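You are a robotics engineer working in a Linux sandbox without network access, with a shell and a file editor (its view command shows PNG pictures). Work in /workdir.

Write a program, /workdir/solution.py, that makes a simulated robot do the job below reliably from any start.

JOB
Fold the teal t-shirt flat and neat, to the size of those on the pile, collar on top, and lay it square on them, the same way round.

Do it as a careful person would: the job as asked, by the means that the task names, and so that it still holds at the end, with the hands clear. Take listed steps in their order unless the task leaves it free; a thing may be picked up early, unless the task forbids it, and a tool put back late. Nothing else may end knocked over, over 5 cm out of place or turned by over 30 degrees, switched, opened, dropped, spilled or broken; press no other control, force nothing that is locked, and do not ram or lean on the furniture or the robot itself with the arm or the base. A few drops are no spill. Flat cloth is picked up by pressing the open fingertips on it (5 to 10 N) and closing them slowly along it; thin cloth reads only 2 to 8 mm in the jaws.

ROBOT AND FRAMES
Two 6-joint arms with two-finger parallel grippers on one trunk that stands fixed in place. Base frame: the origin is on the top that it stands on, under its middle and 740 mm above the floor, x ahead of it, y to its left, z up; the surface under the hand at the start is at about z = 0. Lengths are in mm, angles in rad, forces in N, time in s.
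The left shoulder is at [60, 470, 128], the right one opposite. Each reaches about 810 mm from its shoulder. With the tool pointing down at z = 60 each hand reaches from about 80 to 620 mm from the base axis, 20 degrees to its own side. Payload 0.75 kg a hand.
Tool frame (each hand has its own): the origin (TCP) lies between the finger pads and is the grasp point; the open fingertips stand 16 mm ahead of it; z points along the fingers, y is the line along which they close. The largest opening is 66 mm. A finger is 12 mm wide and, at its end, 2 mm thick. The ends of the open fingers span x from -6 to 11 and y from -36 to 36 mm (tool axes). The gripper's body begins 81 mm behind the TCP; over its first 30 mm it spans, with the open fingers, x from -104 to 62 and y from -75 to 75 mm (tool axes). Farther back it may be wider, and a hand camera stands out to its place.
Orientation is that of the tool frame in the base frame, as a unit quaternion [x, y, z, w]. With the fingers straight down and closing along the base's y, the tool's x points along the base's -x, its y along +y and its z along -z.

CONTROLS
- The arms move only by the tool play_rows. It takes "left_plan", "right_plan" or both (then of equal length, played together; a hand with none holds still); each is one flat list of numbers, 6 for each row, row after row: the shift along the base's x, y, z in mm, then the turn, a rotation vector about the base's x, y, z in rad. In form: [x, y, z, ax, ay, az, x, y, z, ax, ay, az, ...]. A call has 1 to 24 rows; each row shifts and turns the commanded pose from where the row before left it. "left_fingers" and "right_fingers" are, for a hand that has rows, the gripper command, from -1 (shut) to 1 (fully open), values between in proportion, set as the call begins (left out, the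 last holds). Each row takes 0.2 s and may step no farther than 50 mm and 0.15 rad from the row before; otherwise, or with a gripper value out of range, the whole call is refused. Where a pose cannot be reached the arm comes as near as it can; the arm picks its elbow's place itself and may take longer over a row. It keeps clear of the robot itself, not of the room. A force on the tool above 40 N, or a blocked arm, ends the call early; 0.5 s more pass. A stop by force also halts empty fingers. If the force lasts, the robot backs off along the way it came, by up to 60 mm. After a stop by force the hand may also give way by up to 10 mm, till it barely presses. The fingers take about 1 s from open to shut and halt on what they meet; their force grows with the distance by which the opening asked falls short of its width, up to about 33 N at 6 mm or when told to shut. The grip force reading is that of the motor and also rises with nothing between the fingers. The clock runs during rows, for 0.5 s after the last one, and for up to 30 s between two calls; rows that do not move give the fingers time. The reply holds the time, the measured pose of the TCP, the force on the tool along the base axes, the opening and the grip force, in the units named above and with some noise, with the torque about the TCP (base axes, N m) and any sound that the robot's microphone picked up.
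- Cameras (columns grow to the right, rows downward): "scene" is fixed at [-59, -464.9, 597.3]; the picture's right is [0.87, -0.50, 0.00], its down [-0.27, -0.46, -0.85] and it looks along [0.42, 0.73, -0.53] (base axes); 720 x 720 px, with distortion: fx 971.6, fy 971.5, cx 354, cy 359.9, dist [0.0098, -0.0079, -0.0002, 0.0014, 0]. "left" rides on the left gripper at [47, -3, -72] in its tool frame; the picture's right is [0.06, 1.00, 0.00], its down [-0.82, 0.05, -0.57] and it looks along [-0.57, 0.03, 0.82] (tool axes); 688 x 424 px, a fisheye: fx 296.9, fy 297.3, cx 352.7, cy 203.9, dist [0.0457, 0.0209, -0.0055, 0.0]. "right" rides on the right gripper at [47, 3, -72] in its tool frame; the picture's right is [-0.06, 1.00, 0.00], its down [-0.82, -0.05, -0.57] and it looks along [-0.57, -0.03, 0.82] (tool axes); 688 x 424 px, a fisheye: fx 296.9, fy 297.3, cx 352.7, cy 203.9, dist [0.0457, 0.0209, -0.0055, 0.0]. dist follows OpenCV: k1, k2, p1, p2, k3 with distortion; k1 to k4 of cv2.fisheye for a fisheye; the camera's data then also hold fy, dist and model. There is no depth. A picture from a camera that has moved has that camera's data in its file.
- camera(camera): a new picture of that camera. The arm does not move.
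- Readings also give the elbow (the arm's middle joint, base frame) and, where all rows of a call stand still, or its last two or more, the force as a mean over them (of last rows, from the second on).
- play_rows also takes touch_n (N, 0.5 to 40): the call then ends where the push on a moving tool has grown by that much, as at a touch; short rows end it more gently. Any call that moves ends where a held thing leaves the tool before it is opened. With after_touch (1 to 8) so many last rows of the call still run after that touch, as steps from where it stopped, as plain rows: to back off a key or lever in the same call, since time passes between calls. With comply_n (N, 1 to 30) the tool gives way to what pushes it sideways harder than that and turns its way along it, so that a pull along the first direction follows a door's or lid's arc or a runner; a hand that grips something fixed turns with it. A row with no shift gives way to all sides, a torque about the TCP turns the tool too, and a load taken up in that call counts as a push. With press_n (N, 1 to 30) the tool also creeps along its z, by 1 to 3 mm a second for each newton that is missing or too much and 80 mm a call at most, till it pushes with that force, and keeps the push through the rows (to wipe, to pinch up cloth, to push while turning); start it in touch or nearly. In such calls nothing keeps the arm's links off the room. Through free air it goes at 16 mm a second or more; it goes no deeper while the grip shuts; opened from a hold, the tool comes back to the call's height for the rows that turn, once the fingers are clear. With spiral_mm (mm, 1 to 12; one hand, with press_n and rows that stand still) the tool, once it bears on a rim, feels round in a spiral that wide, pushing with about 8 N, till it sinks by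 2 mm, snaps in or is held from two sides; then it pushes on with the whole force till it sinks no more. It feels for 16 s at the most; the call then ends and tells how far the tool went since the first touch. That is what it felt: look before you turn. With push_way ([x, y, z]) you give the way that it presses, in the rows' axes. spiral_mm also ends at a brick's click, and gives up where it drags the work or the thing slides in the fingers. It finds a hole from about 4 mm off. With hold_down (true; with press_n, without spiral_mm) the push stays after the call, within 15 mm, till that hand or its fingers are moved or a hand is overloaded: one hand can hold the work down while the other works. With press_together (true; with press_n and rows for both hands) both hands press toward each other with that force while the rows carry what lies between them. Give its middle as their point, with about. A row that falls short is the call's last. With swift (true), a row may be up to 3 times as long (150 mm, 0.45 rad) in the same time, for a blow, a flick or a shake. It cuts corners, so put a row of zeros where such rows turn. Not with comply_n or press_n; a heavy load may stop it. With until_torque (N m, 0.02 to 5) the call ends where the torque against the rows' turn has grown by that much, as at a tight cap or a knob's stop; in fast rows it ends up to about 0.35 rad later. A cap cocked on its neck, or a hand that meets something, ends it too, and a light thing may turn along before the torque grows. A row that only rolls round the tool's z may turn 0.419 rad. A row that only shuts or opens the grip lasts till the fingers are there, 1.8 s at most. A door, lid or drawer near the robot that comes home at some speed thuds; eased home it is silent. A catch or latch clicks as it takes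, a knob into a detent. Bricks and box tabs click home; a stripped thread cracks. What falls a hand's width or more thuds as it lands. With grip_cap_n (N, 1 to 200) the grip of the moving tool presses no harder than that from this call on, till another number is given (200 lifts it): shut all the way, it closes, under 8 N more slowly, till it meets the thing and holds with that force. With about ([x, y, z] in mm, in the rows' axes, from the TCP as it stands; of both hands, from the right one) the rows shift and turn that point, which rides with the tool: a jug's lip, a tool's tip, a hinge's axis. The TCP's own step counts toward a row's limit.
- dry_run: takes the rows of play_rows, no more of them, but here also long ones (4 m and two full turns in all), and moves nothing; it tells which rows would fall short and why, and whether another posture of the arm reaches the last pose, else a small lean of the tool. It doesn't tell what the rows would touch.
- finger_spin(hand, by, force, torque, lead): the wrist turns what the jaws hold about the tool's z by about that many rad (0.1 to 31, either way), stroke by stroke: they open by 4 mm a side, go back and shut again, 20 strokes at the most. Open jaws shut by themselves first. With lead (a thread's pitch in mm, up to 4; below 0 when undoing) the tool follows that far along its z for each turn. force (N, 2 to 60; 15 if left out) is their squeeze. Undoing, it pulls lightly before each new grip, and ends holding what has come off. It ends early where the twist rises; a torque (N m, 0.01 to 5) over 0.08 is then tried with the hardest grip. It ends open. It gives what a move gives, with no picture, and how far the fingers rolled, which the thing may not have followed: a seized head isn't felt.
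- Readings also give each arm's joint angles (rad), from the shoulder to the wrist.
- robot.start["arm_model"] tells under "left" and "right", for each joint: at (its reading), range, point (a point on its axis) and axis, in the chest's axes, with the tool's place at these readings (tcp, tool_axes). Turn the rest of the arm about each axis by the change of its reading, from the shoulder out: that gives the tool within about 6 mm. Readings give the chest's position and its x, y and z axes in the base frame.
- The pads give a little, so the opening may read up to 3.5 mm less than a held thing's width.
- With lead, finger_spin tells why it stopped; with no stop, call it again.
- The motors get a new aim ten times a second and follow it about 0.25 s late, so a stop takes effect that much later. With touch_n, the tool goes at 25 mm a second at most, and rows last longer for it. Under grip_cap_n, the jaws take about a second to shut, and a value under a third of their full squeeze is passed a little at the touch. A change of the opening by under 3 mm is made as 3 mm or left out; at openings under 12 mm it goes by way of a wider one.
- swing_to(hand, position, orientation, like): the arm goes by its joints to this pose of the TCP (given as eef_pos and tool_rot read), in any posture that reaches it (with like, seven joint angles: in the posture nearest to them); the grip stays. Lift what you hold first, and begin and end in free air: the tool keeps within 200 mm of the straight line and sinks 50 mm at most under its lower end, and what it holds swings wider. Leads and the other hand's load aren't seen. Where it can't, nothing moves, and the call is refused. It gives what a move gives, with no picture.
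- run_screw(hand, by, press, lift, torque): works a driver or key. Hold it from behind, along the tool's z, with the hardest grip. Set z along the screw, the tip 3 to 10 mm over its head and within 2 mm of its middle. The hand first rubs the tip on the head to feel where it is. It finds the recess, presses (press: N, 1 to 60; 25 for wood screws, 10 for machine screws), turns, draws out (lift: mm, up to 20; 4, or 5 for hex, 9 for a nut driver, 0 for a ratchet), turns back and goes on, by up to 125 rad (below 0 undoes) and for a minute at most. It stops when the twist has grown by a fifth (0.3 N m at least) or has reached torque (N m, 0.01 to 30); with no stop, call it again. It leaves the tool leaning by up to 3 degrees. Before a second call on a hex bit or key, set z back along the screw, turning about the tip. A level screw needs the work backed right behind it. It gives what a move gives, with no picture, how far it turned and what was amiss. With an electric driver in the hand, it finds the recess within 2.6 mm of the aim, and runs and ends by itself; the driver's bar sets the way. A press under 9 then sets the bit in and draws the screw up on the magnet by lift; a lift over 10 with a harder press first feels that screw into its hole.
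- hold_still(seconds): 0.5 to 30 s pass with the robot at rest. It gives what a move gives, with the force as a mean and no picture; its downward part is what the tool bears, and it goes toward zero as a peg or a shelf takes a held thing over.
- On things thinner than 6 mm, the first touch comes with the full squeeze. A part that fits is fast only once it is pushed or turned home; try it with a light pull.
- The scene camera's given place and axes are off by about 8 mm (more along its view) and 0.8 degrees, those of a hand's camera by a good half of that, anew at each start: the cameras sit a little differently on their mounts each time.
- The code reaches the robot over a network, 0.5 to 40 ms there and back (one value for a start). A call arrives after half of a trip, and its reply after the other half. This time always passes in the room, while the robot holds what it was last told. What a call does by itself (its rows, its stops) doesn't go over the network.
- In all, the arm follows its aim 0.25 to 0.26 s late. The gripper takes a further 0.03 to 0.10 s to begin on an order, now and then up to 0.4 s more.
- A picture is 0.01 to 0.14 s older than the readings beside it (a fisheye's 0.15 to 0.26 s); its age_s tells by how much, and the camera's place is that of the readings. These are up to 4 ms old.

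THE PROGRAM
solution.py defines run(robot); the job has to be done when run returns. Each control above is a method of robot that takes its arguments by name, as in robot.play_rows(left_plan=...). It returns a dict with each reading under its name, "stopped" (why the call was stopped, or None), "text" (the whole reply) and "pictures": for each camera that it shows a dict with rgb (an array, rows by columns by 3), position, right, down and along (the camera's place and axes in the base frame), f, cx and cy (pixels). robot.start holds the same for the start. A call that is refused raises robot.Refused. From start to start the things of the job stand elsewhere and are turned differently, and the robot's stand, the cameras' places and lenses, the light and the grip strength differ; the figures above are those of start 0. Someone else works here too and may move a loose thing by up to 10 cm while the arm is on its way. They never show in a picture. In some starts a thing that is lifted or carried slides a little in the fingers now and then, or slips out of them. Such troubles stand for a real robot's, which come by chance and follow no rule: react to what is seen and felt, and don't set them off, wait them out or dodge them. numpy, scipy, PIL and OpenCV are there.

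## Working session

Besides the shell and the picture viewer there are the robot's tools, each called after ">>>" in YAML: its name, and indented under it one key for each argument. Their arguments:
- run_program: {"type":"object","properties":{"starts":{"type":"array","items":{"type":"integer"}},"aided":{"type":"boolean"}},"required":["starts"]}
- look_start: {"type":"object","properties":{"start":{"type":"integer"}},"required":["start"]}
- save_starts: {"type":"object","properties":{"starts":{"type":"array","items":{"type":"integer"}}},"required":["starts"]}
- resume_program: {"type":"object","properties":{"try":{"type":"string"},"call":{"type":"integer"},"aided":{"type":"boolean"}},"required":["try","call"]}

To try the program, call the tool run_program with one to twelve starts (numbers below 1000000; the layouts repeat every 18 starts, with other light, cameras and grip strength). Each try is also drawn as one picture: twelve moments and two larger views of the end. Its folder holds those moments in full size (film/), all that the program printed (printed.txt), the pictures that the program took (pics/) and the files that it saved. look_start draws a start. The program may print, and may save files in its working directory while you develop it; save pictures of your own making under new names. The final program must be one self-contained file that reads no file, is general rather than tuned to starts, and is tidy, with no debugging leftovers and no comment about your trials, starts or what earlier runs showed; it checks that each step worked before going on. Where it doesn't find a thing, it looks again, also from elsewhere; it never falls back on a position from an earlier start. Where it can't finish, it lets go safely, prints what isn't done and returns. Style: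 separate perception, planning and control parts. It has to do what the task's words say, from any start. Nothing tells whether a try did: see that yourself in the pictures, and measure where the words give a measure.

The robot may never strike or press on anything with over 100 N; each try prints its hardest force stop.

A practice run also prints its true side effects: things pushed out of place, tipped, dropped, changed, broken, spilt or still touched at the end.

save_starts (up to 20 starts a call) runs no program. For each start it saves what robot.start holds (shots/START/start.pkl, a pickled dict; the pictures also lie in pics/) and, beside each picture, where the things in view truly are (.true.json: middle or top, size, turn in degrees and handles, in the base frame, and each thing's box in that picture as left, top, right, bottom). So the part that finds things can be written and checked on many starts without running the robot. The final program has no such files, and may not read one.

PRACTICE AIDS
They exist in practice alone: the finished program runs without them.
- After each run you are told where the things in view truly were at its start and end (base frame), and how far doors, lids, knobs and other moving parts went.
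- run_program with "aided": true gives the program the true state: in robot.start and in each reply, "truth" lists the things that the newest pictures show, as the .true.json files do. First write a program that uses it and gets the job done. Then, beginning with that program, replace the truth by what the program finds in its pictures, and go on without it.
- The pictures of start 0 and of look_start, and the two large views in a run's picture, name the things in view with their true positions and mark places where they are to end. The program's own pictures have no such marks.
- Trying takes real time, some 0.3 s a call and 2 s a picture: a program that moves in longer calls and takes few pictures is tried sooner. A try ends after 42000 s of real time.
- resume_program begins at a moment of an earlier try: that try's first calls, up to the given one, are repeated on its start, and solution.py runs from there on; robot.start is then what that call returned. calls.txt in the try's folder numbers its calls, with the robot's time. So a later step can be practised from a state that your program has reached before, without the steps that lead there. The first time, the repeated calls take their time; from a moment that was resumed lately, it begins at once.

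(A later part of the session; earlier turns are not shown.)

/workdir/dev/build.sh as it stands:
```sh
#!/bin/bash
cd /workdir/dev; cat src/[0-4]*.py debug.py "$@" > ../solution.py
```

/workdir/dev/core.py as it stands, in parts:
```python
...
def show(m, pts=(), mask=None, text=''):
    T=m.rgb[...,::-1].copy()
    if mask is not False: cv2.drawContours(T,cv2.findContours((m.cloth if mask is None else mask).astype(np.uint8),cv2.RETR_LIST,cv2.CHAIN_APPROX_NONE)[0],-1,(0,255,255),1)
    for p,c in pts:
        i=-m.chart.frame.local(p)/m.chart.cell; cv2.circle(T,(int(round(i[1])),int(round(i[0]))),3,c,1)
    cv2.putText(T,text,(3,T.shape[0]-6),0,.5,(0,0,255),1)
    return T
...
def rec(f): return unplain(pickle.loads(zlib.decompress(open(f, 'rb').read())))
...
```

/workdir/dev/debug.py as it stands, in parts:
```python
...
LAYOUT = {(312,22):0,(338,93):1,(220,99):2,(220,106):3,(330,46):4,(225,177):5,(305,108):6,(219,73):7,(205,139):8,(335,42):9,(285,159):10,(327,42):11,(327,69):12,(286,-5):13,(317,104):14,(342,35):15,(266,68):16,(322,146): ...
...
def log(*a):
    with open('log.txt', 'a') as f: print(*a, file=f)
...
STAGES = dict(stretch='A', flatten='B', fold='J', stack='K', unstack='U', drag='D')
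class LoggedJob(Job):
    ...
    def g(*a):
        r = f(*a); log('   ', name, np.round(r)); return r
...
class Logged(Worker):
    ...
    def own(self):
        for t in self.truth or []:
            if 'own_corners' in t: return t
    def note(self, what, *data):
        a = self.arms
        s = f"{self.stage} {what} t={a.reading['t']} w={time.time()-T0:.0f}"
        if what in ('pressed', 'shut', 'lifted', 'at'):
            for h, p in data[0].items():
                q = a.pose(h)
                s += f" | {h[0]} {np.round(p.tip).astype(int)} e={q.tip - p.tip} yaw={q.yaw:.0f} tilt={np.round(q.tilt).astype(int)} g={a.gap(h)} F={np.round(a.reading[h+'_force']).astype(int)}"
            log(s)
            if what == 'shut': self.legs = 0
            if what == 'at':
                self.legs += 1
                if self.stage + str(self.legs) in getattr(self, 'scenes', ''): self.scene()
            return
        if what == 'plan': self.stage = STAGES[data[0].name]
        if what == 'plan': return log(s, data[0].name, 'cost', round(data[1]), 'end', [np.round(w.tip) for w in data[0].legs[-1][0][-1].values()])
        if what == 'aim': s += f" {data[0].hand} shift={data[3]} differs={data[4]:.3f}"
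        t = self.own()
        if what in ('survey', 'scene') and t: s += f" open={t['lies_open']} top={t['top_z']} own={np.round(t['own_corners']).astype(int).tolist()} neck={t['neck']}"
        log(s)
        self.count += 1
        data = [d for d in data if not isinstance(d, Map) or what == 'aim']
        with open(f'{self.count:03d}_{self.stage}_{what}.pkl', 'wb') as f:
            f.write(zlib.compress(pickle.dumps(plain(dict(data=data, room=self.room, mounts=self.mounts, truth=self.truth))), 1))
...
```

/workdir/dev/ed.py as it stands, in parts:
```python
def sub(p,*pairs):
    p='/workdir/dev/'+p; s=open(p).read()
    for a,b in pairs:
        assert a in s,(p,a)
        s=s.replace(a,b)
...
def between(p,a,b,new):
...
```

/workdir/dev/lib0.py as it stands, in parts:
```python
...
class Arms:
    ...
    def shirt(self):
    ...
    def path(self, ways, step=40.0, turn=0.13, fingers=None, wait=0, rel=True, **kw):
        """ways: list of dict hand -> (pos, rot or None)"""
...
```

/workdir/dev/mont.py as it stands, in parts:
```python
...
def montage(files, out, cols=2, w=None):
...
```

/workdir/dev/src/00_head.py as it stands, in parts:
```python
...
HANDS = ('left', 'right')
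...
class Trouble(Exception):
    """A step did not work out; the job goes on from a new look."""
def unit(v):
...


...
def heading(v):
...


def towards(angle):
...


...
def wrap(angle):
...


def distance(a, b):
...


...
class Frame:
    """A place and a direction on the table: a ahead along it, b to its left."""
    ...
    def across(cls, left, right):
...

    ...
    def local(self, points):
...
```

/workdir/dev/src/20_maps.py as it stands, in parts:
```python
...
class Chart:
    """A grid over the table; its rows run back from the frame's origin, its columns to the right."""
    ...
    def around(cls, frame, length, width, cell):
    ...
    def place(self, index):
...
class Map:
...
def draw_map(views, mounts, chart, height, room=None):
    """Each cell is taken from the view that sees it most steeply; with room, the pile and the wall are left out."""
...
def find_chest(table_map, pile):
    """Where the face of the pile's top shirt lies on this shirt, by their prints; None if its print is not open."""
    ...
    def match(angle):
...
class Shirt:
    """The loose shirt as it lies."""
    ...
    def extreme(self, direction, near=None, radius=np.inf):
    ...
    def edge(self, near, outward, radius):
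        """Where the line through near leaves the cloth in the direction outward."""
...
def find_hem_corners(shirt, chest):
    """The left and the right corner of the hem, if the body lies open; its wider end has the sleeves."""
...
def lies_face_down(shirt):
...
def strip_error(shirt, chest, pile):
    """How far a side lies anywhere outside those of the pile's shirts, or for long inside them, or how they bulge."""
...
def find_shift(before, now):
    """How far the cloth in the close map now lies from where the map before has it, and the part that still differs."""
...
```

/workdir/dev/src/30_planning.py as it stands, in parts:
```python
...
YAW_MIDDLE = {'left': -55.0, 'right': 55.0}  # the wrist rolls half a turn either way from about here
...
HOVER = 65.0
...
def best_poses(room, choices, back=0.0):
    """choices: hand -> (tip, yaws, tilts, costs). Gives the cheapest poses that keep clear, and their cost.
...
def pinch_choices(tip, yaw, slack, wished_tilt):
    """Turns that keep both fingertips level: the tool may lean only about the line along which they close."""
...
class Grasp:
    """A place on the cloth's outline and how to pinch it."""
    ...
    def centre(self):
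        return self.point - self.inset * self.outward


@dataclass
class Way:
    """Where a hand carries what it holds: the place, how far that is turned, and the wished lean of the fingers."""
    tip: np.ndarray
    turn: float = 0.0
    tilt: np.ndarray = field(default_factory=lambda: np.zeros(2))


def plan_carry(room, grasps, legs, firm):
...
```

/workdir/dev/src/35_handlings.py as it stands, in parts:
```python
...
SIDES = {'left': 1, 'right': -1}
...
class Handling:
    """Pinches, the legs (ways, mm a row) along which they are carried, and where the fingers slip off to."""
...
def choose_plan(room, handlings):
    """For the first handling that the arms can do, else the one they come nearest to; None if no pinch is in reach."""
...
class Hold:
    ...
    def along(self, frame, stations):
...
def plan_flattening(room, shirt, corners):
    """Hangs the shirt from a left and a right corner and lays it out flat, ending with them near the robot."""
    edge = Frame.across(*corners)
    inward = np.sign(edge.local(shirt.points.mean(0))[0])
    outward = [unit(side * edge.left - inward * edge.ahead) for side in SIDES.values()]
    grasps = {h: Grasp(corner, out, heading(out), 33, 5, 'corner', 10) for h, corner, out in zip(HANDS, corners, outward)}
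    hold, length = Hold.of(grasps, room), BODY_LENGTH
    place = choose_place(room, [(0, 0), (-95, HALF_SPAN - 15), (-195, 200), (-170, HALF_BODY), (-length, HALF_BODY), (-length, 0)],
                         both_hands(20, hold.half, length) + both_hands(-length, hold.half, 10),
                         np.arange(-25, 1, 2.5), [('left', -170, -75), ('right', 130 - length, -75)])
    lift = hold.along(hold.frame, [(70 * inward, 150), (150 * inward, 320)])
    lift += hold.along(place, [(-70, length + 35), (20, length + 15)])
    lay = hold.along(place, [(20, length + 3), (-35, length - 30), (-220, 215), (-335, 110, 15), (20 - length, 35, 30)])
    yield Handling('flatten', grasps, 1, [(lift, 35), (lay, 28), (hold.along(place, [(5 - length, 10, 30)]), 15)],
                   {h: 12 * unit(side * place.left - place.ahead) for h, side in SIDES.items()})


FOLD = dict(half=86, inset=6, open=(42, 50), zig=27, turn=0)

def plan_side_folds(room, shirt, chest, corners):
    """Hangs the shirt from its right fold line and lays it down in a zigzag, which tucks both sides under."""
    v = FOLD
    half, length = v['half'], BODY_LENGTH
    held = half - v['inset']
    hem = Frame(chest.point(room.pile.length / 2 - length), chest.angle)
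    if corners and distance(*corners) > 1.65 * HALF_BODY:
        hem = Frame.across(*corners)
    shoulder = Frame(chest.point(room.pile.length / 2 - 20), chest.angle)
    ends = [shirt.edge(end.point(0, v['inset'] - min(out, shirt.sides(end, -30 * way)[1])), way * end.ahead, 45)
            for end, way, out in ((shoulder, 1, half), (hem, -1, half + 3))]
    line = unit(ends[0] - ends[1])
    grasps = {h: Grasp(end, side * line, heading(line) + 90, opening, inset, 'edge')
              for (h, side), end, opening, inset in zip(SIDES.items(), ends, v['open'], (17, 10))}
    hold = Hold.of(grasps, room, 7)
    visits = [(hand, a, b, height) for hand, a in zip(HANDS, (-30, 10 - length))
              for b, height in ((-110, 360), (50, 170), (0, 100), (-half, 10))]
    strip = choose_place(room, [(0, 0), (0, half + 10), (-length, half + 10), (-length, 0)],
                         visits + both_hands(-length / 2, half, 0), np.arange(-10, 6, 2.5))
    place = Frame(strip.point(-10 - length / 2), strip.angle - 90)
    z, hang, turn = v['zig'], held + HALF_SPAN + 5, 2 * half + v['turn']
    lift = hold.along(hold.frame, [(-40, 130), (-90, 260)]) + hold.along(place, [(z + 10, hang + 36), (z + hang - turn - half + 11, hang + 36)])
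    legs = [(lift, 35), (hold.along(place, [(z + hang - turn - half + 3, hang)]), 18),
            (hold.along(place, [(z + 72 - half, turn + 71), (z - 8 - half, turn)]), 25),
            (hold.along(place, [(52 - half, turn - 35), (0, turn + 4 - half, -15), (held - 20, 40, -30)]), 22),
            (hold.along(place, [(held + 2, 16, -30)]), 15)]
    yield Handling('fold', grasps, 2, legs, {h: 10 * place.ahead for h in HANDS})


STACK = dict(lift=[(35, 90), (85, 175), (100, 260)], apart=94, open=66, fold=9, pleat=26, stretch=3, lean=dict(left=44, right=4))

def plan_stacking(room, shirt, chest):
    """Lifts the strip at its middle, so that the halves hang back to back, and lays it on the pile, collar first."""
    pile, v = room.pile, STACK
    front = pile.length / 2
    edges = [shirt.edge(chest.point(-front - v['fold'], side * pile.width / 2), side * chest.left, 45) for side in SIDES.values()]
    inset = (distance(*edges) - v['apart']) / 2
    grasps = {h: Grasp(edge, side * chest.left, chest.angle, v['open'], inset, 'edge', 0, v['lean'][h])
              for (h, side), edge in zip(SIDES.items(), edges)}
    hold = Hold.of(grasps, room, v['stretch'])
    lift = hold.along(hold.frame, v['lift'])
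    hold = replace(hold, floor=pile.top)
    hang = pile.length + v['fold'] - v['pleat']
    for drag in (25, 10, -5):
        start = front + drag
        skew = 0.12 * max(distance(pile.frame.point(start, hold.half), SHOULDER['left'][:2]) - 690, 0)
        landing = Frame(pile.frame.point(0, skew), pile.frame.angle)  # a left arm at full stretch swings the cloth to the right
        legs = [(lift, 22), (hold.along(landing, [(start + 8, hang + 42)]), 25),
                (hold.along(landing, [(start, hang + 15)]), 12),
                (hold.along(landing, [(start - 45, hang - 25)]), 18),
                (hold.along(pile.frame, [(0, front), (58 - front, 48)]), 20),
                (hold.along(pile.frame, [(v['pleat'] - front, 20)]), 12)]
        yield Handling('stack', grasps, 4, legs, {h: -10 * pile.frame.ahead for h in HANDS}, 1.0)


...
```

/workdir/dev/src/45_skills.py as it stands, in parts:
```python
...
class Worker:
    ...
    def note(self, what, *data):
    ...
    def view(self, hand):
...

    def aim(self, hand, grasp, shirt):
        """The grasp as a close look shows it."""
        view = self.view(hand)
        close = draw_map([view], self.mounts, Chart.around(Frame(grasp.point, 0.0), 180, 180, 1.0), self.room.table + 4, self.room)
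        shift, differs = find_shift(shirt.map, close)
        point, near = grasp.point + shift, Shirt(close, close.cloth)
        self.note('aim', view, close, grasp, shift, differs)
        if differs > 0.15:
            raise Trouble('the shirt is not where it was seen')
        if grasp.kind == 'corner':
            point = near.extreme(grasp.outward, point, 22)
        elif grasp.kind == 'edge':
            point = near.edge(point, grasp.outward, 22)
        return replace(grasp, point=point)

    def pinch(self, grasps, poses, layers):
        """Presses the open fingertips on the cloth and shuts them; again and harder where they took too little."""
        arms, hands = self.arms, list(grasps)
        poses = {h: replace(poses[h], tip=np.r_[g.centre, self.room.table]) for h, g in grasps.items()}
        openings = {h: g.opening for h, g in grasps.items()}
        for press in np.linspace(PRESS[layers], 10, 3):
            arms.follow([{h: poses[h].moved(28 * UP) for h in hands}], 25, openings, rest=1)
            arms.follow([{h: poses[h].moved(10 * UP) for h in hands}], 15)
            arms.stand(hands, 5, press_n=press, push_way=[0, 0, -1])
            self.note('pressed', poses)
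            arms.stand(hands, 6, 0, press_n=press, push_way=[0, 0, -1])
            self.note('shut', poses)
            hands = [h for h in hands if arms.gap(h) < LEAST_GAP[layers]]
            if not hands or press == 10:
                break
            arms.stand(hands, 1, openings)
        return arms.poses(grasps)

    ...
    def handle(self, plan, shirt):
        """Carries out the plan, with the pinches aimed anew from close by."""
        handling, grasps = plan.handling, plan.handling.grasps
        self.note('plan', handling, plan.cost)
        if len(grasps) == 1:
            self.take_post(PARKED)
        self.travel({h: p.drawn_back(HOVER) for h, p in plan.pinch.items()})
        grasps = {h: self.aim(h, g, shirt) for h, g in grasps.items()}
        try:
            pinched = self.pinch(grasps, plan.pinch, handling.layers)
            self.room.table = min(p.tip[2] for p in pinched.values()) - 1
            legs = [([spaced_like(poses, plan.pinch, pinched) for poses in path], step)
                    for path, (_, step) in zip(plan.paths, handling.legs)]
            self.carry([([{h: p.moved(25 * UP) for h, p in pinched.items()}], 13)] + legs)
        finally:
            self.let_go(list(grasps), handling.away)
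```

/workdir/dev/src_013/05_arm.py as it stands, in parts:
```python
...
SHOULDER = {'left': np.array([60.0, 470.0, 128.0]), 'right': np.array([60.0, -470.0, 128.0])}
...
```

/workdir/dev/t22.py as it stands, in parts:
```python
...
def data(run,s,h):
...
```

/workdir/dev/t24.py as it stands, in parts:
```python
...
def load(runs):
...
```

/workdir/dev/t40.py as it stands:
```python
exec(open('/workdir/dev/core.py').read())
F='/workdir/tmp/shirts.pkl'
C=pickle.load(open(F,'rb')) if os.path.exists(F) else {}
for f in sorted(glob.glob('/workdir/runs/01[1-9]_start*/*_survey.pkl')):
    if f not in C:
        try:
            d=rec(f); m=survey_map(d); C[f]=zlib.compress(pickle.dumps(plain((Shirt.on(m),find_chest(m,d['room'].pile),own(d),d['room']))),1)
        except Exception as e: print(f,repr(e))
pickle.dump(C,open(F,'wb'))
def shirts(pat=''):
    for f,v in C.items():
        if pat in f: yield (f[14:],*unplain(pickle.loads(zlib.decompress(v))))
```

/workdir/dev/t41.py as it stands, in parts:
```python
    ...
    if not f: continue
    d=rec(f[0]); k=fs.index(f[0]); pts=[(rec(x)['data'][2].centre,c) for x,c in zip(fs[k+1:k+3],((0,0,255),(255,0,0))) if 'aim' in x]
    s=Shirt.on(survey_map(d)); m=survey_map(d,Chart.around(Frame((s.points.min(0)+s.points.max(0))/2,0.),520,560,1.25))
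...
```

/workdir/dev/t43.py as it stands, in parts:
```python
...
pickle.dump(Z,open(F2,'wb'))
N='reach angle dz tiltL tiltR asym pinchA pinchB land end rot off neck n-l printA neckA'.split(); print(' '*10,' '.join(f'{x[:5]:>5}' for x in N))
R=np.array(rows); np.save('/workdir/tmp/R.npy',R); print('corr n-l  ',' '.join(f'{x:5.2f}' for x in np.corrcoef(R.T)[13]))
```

View /workdir/tmp/m.jpg

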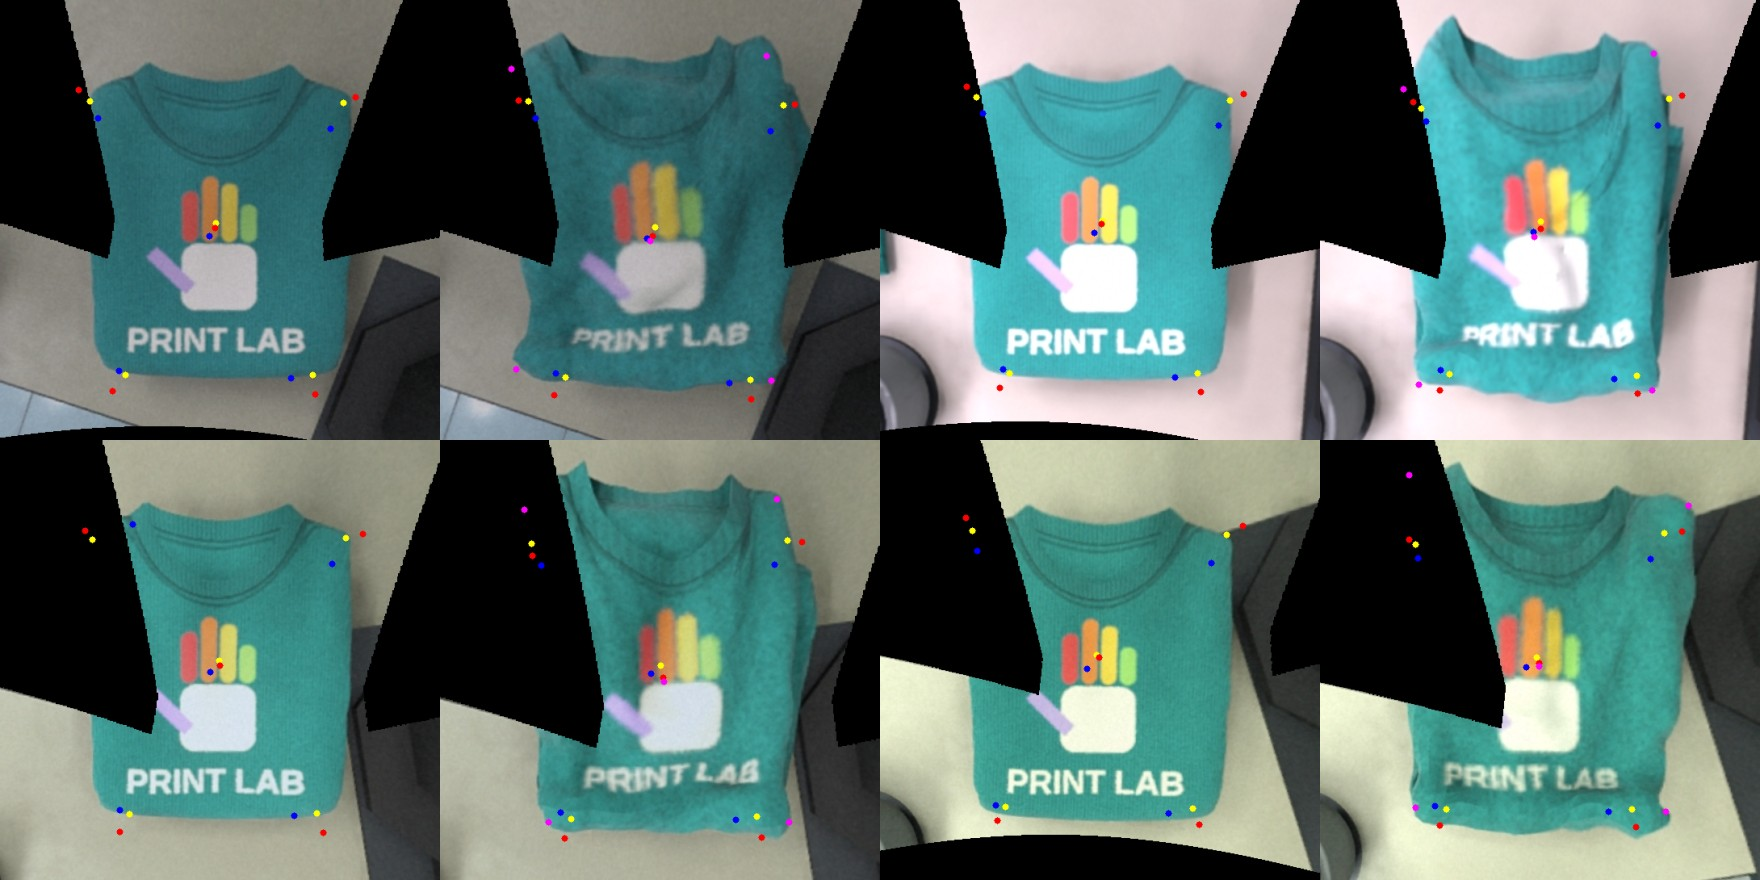

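```bash
cd /workdir/dev && cat > t46.py <<'EOF'
# K pinch: aim shift and press drift in the chest frame
exec(open('/workdir/dev/t40.py').read())
ims=[]; R=[]
for D in sorted(glob.glob(f'/workdir/runs/{sys.argv[1]}_start*')):
    fs=sorted(glob.glob(D+'/*K_aim.pkl'))[:2]
    if not fs: continue
    _,sh,c,_,room=[x for x in shirts(D[14:]) if x[0].split('/')[1]<os.path.basename(fs[0])][-1]; V=Frame(np.zeros(2),c.angle)
    L=[x for x in open(D+'/log.txt') if x.startswith('K shut') or x.startswith('K pressed')][:2]
    def P(x,key): return np.array([np.array(y.split(key+'[')[1].split(']')[0].split(),float) for y in x.split('|')[1:]])
    row=[]
    for k,f in enumerate(fs):
        d=rec(f); view,close,g,shift,differs=d['data']; row+=[*V.local(shift),*V.local(P(L[0],'e=')[k]),*V.local(P(L[1],'e=')[k])]
        if len(ims)<12: ims.append(show(close,[(g.point,(255,0,0)),(g.point+shift,(0,0,255))],None,D[-6:]))
    R.append(row); print(D[-6:],f'{c.angle:4.0f}',' '.join(f'{x:5.1f}' for x in row))
print(' '*11,' '.join(f'{x:5.1f}' for x in np.mean(R,0)))
montage(ims,'/workdir/tmp/m.jpg',6,260)
EOF
python3 t46.py 015
```

```text
191717    7   9.6  -4.2   2.7  -4.6   1.3  -4.6   0.2   2.0   2.2   1.4   1.0   3.9
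204398    6  18.8 -12.0   2.7  -4.1   4.2  -6.1   6.2   1.4   2.9   2.1   3.4   1.8
264510    5  13.1   0.9   3.6  -4.9   2.6  -5.6   0.8  -2.1   0.0   0.1  -0.1   4.0
299871    6   6.8  -2.7   2.4  -5.4   2.2  -5.9  -0.2  -2.0   2.1   1.7   1.1   2.5
t31735    5   8.6  -4.8   3.8  -5.5   2.9  -7.0   2.0  -0.2   1.5   1.6  -0.4   3.2
t37918    7  11.7  -3.4   4.2  -4.9   2.7  -6.6   4.6  -3.6   0.5   2.1   2.9   5.5
t60664    5   7.1   0.4   2.7  -3.6   3.0  -4.4   0.7  -3.1   0.4   2.7   2.6   2.7
632972    4   6.8  -2.5   3.6  -3.8   5.6  -5.4  -1.1  -1.9   0.3   2.7   1.7   5.6
821752    8   8.6  -3.2   4.6  -4.1   3.8  -5.1   1.1   0.9   2.3   1.8   1.2   3.4
t82831    4   3.9  -1.3   3.5  -5.1   1.3  -7.1  -0.3  -5.0   0.9   2.5   2.2   3.1
886197    5   8.6  -4.8   4.4  -6.0   4.0  -6.9   0.4  -7.1   1.2   1.7   2.9   4.9
967478    6   4.3   2.6   3.0  -4.6   3.4  -8.4   0.8  -2.1   2.5   3.3   3.8   3.2
              9.0  -2.9   3.4  -4.7   3.1  -6.1   1.3  -1.9   1.4   2.0   1.9   3.6
```

View /workdir/tmp/m.jpg

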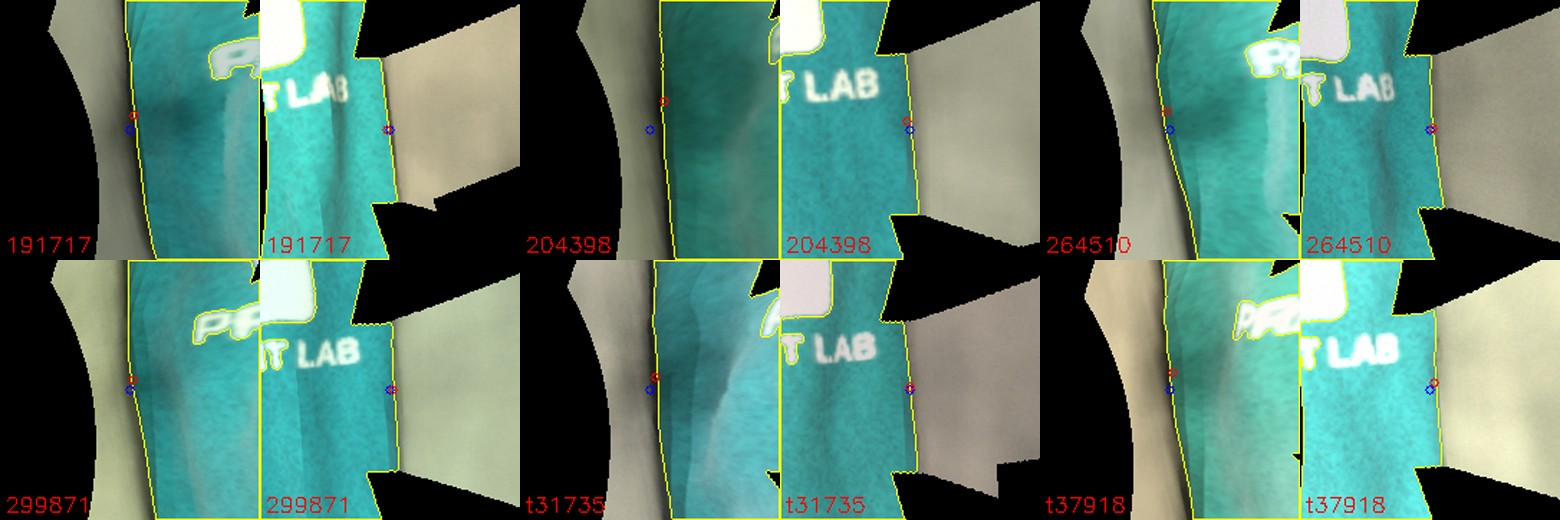

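```bash
cd /workdir/runs && python3 - <<'EOF'
import glob,re,numpy as np,collections
np.set_printoptions(suppress=True,precision=1)
S=collections.defaultdict(list)
for f in glob.glob('01[3-5]_start*/log.txt'):
    seen=set()
    for l in open(f):
        m=re.match(r'(\w) aim .* (left|right) shift=\[(.*)\] differs=(.*)',l)
        if m and (m[1],m[2]) not in seen: seen.add((m[1],m[2])); S[m[1],m[2]].append([*map(float,m[3].split()),100*float(m[4])])
for k in sorted(S):
    a=np.array(S[k]); n=np.hypot(*a[:,:2].T); print(k,len(a),'mean',a.mean(0),'sd',a.std(0),'top',np.sort(n)[-4:],'differs',np.sort(a[:,2])[-3:])
EOF
```

```text
('A', 'left') 36 mean [-2.4  0.6  1.4] sd [3.3 1.4 0.4] top [6.3 6.3 7.  9.2] differs [1.9 1.9 2.7]
('A', 'right') 36 mean [-3.6  4.   6.6] sd [3.9 2.6 1.5] top [10.  10.6 11.2 12.2] differs [8.6 9.2 9.6]
('B', 'left') 36 mean [-1.4  1.3  0.7] sd [3.1 2.8 0.2] top [6.7 7.3 8.9 9.2] differs [1.2 1.4 1.4]
('B', 'right') 36 mean [-1.2  0.4  0.7] sd [2.4 3.  0.2] top [7.2 7.8 7.8 8.1] differs [0.9 1.  1.4]
('J', 'left') 36 mean [-1.7  2.1  0.9] sd [1.9 2.  0.3] top [5.8 6.  7.1 9.2] differs [1.2 1.7 1.8]
('J', 'right') 36 mean [ 0.4 -0.1  0.7] sd [1.1 1.5 0.1] top [3.2 3.6 4.  4.2] differs [0.8 0.8 1. ]
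('K', 'left') 32 mean [10.2 -2.3  6.4] sd [3.5 3.1 1.2] top [15.  16.1 17.  22.4] differs [8.3 8.3 9.1]
('K', 'right') 32 mean [ 1.3 -1.3  2.2] sd [1.7 2.5 0.4] top [5.8 6.3 7.  7.1] differs [2.6 2.7 3.5]
```

```bash
cd /workdir/dev && python3 - <<'EOF'
import numpy as np
np.set_printoptions(suppress=True,precision=2,linewidth=150)
R=np.load('../tmp/R.npy'); N='reach angle dz tiltL tiltR asym pinchA pinchB land end rot off neck n-l printA neckA'.split(); R=R[(R[:,15]<114)]
c=lambda n:R[:,N.index(n)]
for y in ('n-l',):
  for X in (['reach'],['tiltL'],['reach','pinchA'],['tiltL','pinchA'],['tiltL','pinchA','dz'],['reach','pinchA','dz','asym'],['tiltL','pinchA','dz','pinchB'],['reach','tiltL','pinchA','dz','pinchB'],['reach','pinchB'],['angle','pinchA','pinchB']):
    A=np.c_[np.ones(len(R)),np.array([c(n)-(650 if n=='reach' else 0) for n in X]).T]; b,*_=np.linalg.lstsq(A,c(y),rcond=None); r=c(y)-A@b; s=r.std(ddof=A.shape[1])
    print(y,X,b,'+-',s*np.sqrt(np.diag(np.linalg.inv(A.T@A))),'sd',round(s,1))
print('printA',c('printA').mean(),c('printA').std())
EOF
```

```text
n-l ['reach'] [ 9.3  -0.11] +- [1.46 0.02] sd 7.3
n-l ['tiltL'] [11.61  0.82] +- [1.7  0.17] sd 7.4
n-l ['reach', 'pinchA'] [ 8.56 -0.1   0.08] +- [3.58 0.02 0.34] sd 7.4
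n-l ['tiltL', 'pinchA'] [10.53  0.81  0.11] +- [3.74 0.17 0.35] sd 7.5
n-l ['tiltL', 'pinchA', 'dz'] [12.85  0.94  0.12  0.63] +- [3.83 0.18 0.33 0.36] sd 7.2
n-l ['reach', 'pinchA', 'dz', 'asym'] [11.31 -0.11  0.16  0.21 -0.21] +- [3.89 0.02 0.34 0.35 0.15] sd 7.3
n-l ['tiltL', 'pinchA', 'dz', 'pinchB'] [13.59  0.99  0.17  0.56 -0.35] +- [3.77 0.18 0.33 0.35 0.23] sd 7.0
n-l ['reach', 'tiltL', 'pinchA', 'dz', 'pinchB'] [12.7  -0.05  0.61  0.15  0.45 -0.39] +- [3.83 0.05 0.38 0.33 0.36 0.23] sd 7.0
n-l ['reach', 'pinchB'] [11.   -0.12 -0.43] +- [1.67 0.02 0.23] sd 7.0
n-l ['angle', 'pinchA', 'pinchB'] [ 5.77  0.42  0.28 -0.59] +- [3.1  0.07 0.31 0.23] sd 6.7
printA 5.482840853116411 3.7912970262837167
```

```bash
cd /workdir/dev && cp -r src src_015 && cat ed.py && python3 - <<'EOF'
exec(open('ed.py').read())
between('src/45_skills.py','    def aim(','    def pinch(','''    def aim(self, grasps, shirt):
        """The grasps as a close look shows them."""
        close = {h: draw_map([self.view(h)], self.mounts, Chart.around(Frame(g.point, 0.0), 180, 180, 1.0),
                             self.room.table + 4, self.room) for h, g in grasps.items()}
        shifts, differences = zip(*(find_shift(shirt.map, close[h]) for h in grasps))
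        self.note('aim', close, grasps, shifts, differences)
        if max(differences) > 0.15 or distance(shifts[0], shifts[-1]) > 28:
            raise Trouble('the shirt is not where it was seen')
        shift = min(shifts, key=np.linalg.norm)  # a slanting view adds a shift of its own
        return {h: g.found_on(Shirt(close[h], close[h].cloth), shift) for h, g in grasps.items()}

''')
sub('src/45_skills.py',("grasps = {h: self.aim(h, g, shirt) for h, g in grasps.items()}","grasps = self.aim(grasps, shirt)"))
sub('src/30_planning.py',('''        return self.point - self.inset * self.outward
''','''        return self.point - self.inset * self.outward

    def found_on(self, shirt, shift):
        """The same grasp on a new view of the shirt, which shows it shifted by about that much."""
        point = self.point + shift
        if self.kind == 'corner':
            point = shirt.extreme(self.outward, point, 22)
        elif self.kind == 'edge':
            point = shirt.edge(point, self.outward, 22)
        return replace(self, point=point)
'''))
EOF
cat > t47.py <<'EOF'
exec(open('/workdir/dev/t40.py').read())
n=0
for f,s,c,t,room in shirts('014'):
    if not lies_face_down(s): continue
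    cs=find_hem_corners(s,c)
    if not cs: print(f,'no corners'); continue
    hem=Frame.across(*cs); h=next(plan_flattening(room,s,[s.extreme(towards(hem.angle-35)),cs[1]])); out=[]
    for hand,g in h.grasps.items():
        out.append((hand,g.centre.round(),round(g.closing),[round(best_poses(room,{hand:pinch_choices(np.r_[g.centre,room.table],YAW_MIDDLE[hand]+wrap(g.closing+fl-YAW_MIDDLE[hand]),sl,np.zeros(2))},HOVER)[1]) for sl in (10,45) for fl in (-90,90)]))
    print(f[9:22],round(hem.angle),*out); n+=1
    if n>14: break
EOF
python3 t47.py
```

```text
def sub(p,*pairs):
    p='/workdir/dev/'+p; s=open(p).read()
    for a,b in pairs:
        assert a in s,(p,a)
        s=s.replace(a,b)
    open(p,'w').write(s)
def between(p,a,b,new):
    p='/workdir/dev/'+p; s=open(p).read(); i=s.index(a); j=s.index(b,i) if b else len(s)
    open(p,'w').write(s[:i]+new+s[j:])
144020/034_J_ -100 ('left', array([121., -21.]), -145, [10, 3, 10, 3]) ('right', array([175., 292.]), 125, [11879, 11880, 10868, 11265])
144020/040_J_ 143 ('left', array([285., 333.]), 99, [0, 0, 0, 0]) ('right', array([571., 123.]), 9, [33789, 33789, 11828, 11114])
144020/046_J_ -175 ('left', array([157., 293.]), 126, [21, 21, 21, 21]) ('right', array([497., 241.]), 36, [14845, 14845, 12704, 12457])
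144020/052_J_ 75 ('left', array([565., 150.]), 12, [20910, 20910, 10139, 100]) ('right', array([410., -88.]), -78, [0, 0, 0, 0])
144020/055_J_ 65 ('left', array([544., 164.]), 15, [10111, 10167, 74, 74]) ('right', array([ 365., -148.]), -75, [0, 0, 0, 0])
144020/058_J_ -11 ('left', array([ 460., -104.]), -60, [12098, 12096, 10308, 121]) ('right', array([117., -13.]), -150, [9, 9, 9, 9])
319722/032_J_ 135 ('left', array([248., 331.]), 103, [5, 5, 5, 5]) ('right', array([562., 135.]), 13, [27122, 27122, 14232, 14141])
319722/038_J_ -100 ('left', array([108.,  -2.]), -148, [11227, 16, 93, 16]) ('right', array([176., 301.]), 122, [12260, 12260, 11050, 11414])
319722/044_J_ 144 ('left', array([193., 308.]), 112, [15, 15, 15, 15]) ('right', array([568., 147.]), 22, [26250, 26250, 14044, 14046])
319722/050_J_ -98 ('left', array([110., -10.]), -145, [13, 11, 13, 11]) ('right', array([162., 298.]), 125, [12212, 12212, 10933, 11305])
319722/056_J_ 75 ('left', array([543., 178.]), 20, [62, 62, 62, 62]) ('right', array([420., -84.]), -70, [0, 0, 0, 0])
319722/059_J_ 60 ('left', array([568., 140.]), 8, [21139, 21139, 10119, 105]) ('right', array([ 350., -146.]), -82, [0, 0, 0, 0])
883937/025_J_ -88 ('left', array([104., -58.]), -140, [10148, 10, 97, 10]) ('right', array([129., 251.]), 130, [11551, 11551, 96, 10280])
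883937/049_J_ -7 ('left', array([ 388., -102.]), -54, [11207, 11210, 87, 91]) ('right', array([ 93., -58.]), -144, [10111, 14, 54, 14])
883937/052_J_ -5 ('left', array([400., -88.]), -51, [11024, 11031, 81, 83]) ('right', array([ 98., -58.]), -141, [10079, 11, 53, 11])
```

```bash
cd /workdir/dev && python3 - <<'EOF'
exec(open('ed.py').read())
sub('src/35_handlings.py',
("""    grasps = {h: Grasp(corner, out, heading(out), 33, 5, 'corner', 10) for h, corner, out in zip(HANDS, corners, outward)}
""","""    grasps = {h: Grasp(corner, out, heading(out), 33, 5, 'corner') for h, corner, out in zip(HANDS, corners, outward)}
"""),
("""    yield Handling('flatten', grasps, 1, [(lift, 35), (lay, 28), (hold.along(place, [(5 - length, 10, 30)]), 15)],
                   {h: 12 * unit(side * place.left - place.ahead) for h, side in SIDES.items()})
""","""    legs = [(lift, 35), (lay, 28), (hold.along(place, [(5 - length, 10, 30)]), 15)]
    away = {h: 12 * unit(side * place.left - place.ahead) for h, side in SIDES.items()}
    for slack in (10, 45):
        yield Handling('flatten', {h: replace(g, slack=slack) for h, g in grasps.items()}, 1, legs, away)
"""),
("v['open'], (17, 10))","v['open'], (17, v['deep']))"),("zig=27, turn=0)","zig=27, turn=0, deep=24)"),
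("apart=94, open=66, fold=9, pleat=26","apart=92, open=66, fold=13, back=9, pleat=26"),
("skew = 0.12 * max(distance(pile.frame.point(start, hold.half), SHOULDER['left'][:2]) - 690, 0)","skew = 0.11 * (distance(pile.frame.point(start, hold.half), SHOULDER['left'][:2]) - 705)"),
("# a left arm at full stretch swings the cloth to the right","# the cloth hangs the farther right, the more the left arm stretches"),
("(58 - front, 48)","(58 - front - v['back'], 48)"),("(v['pleat'] - front, 20)","(v['pleat'] - front - v['back'], 20)"))
sub('debug.py',("""s += f" {data[0].hand} shift={data[3]} differs={data[4]:.3f}\"""","""s += f" shift={np.ravel(data[2])} differs={100 * np.array(data[3])}\""""),
("        data = [d for d in data if not isinstance(d, Map) or what == 'aim']\n","        data = list(data)\n"))
sub('t41.py',("pts=[(rec(x)['data'][2].centre,c) for x,c in zip(fs[k+1:k+3],((0,0,255),(255,0,0))) if 'aim' in x]","pts=aimed(fs[k+1:k+2])"))
sub('t37.py',("pts=[(rec(x)['data'][2].centre,c) for x,c in zip(fs[k+1:k+3],((0,0,255),(255,0,0))) if 'aim' in x]","pts=aimed(fs[k+1:k+2])"))
open('core.py','a').write('''
def aimed(fs): return [(g.centre,c) for x in fs if 'aim' in x for g,c in zip(rec(x)['data'][1].values(),((0,0,255),(255,0,0)))]
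''')
sub('t40.py',("glob.glob('/workdir/runs/01[1-9]_start*/*_survey.pkl')","glob.glob('/workdir/runs/01[1-9]_start*/*_survey.pkl')+glob.glob('/workdir/runs/0[2-9]?_start*/*_survey.pkl')"))
EOF
cat > t48.py <<'EOF'
# stacking plan cost for each layout
exec(open('/workdir/dev/t40.py').read())
seen={}
for f,s,c,t,room in shirts('K_survey'):
    if c and f[:3]>='012' and strip_error(s,c,room.pile)<25: seen[int(f.split('start')[1].split('/')[0])%18]=s,c,room
for n in sorted(seen):
    s,c,room=seen[n]; p=choose_plan(room,plan_stacking(room,s,c)); e=p.paths[-1][-1]
    print(n,round(p.cost),[(q.tip.round(),round(q.yaw),q.tilt.round()) for q in e.values()])
EOF
python3 t48.py | sed 's/array//g'
```

```text
0 336 [(([  44., -216.,   71.]), -69, ([ -8., -49.])), (([  79., -307.,   71.]), -69, ([-33., -12.]))]
1 239 [(([  67., -138.,   68.]), -85, ([-12., -44.])), (([  75., -236.,   68.]), -85, ([-16.,  -4.]))]
2 363 [(([  16., -195.,   65.]), -69, ([-16., -49.])), (([  51., -286.,   65.]), -69, ([-25., -12.]))]
3 647 [(([  95., -177.,   64.]), -113, ([-17., -41.])), (([  56., -267.,   64.]), -113, ([-38.,  -4.]))]
4 260 [(([  85., -201.,   71.]), -73, ([  5., -42.])), (([ 113., -295.,   71.]), -73, ([-25.,  -4.]))]
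5 234 [(([ 108., -170.,   67.]), -53, ([ 10., -43.])), (([ 167., -249.,   67.]), -53, ([-2.,  3.]))]
6 402 [(([   5., -127.,   73.]), -99, ([-19., -20.])), (([  16., -225.,   73.]), -84, ([-32.,   4.]))]
7 282 [(([ 108., -205.,   71.]), -78, ([  9., -43.])), (([ 129., -301.,   71.]), -78, ([-25.,  -4.]))]
8 270 [(([  35., -146.,   67.]), -82, ([-26., -44.])), (([  49., -243.,   67.]), -82, ([-17.,  -4.]))]
9 658 [(([  11., -162.,   72.]), -107, ([-21., -42.])), (([ -17., -256.,   72.]), -107, ([-47.,  -4.]))]
10 313 [(([  40., -206.,   65.]), -66, ([ -6., -48.])), (([  80., -296.,   65.]), -66, ([-26., -12.]))]
11 470 [(([  21., -133.,   70.]), -99, ([-23., -35.])), (([   6., -229.,   70.]), -99, ([-39.,   4.]))]
12 508 [(([  65., -136.,   67.]), -110, ([-15., -41.])), (([  32., -228.,   67.]), -110, ([-39.,   4.]))]
13 489 [(([  63., -175.,   72.]), -103, ([-10., -43.])), (([  41., -271.,   72.]), -103, ([-39.,  -4.]))]
14 255 [(([  90., -188.,   62.]), -80, ([ -0., -43.])), (([ 107., -285.,   62.]), -80, ([-25.,  -4.]))]
15 635 [(([  30., -149.,   71.]), -111, ([-24., -33.])), (([  -5., -241.,   71.]), -111, ([-47.,   4.]))]
16 514 [(([  76., -198.,   70.]), -99, ([ -7., -43.])), (([  61., -295.,   70.]), -99, ([-23., -12.]))]
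17 203 [(([  96., -139.,   68.]), -71, ([  6., -42.])), (([ 128., -231.,   68.]), -71, ([-1.,  4.]))]
```

```bash
cd /workdir/dev && cat > e16.py <<'EOF'

MOST_STEPS = 12
ORDER = [0, 17, 5, 6, 7, 11, 12, 15, 9, 10, 2, 8]
def run(robot):
    global next_steps
    W = Logged(robot); W.scenes = 'K3'
    k = 0
    if W.own():
        n = LAYOUT[min(LAYOUT, key=lambda q: distance(q, W.own()['centre'][:2]))]
        k = ORDER.index(n) if n in ORDER else 0
    FOLD.update(open=((42, 50), (42, 58))[k % 2])
    log('variant', FOLD['open'][1])
    job = LoggedJob(W); usual = next_steps
    def forced(room, shirt, tolerance):
        if k >= 9 and job.done == ['stretch', 'flatten']:
            corners = find_hem_corners(shirt, find_chest(shirt.map, room.pile))
            yield plan_flattening(room, shirt, [shirt.extreme(towards(Frame.across(*corners).angle - 35)), corners[1]])
        yield from usual(room, shirt, tolerance)
    next_steps = forced
    job.run()
    print(FOLD['open'][1], ''.join(STAGES[d] for d in job.done))
EOF
./build.sh e16.py && python3 fake2.py 9 && grep -E 'plan|error|!!|aim' ../tmp/fake9/log.txt | cut -c1-200; cat > pick.py <<'EOF'
import random,sys,glob
used={int(f.split('start')[1]) for f in glob.glob('/workdir/runs/*_start*')}
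print([next(n for n in iter(lambda:random.randrange(1000,55000)*18+int(l),0) if n not in used) for l in sys.argv[1:]])
EOF
python3 pick.py 0 17 5 6 7 11 12 15 9 10 2 8
```

```text
Done.
50 ABJK
9 t 192.4 cpu 37
A plan t=26.2 w=12 stretch cost 192 end [array([440., 285.,  35.]), array([ 440., -165.,   35.])]
A aim t=34.4 w=13 shift=[0. 0. 0. 0.] differs=[0.7 0.7]
B plan t=65.3 w=19 flatten cost 596 end [array([ 97., 218.,  10.]), array([ 84., -81.,  10.])]
B aim t=71.5 w=19 shift=[ 0.  0.  0. -1.] differs=[0.4 0.4]
    strip_error 150.0
J plan t=104.2 w=26 fold cost 673 end [array([505.,  45.,  16.]), array([126.,  12.,  16.])]
J aim t=112.4 w=27 shift=[ 0.  0.  0. -1.] differs=[0.5 0.7]
    strip_error 3.0
K plan t=151.9 w=34 stack cost 681 end [array([  15., -162.,   75.]), array([ -16., -255.,   75.])]
K aim t=156.2 w=34 shift=[-1.  0. -1.  0.] differs=[1.6 0.8]
    stacking_error 7.0
[91116, 643823, 264785, 281544, 215449, 244109, 840540, 365217, 848331, 568180, 815510, 474758]
```

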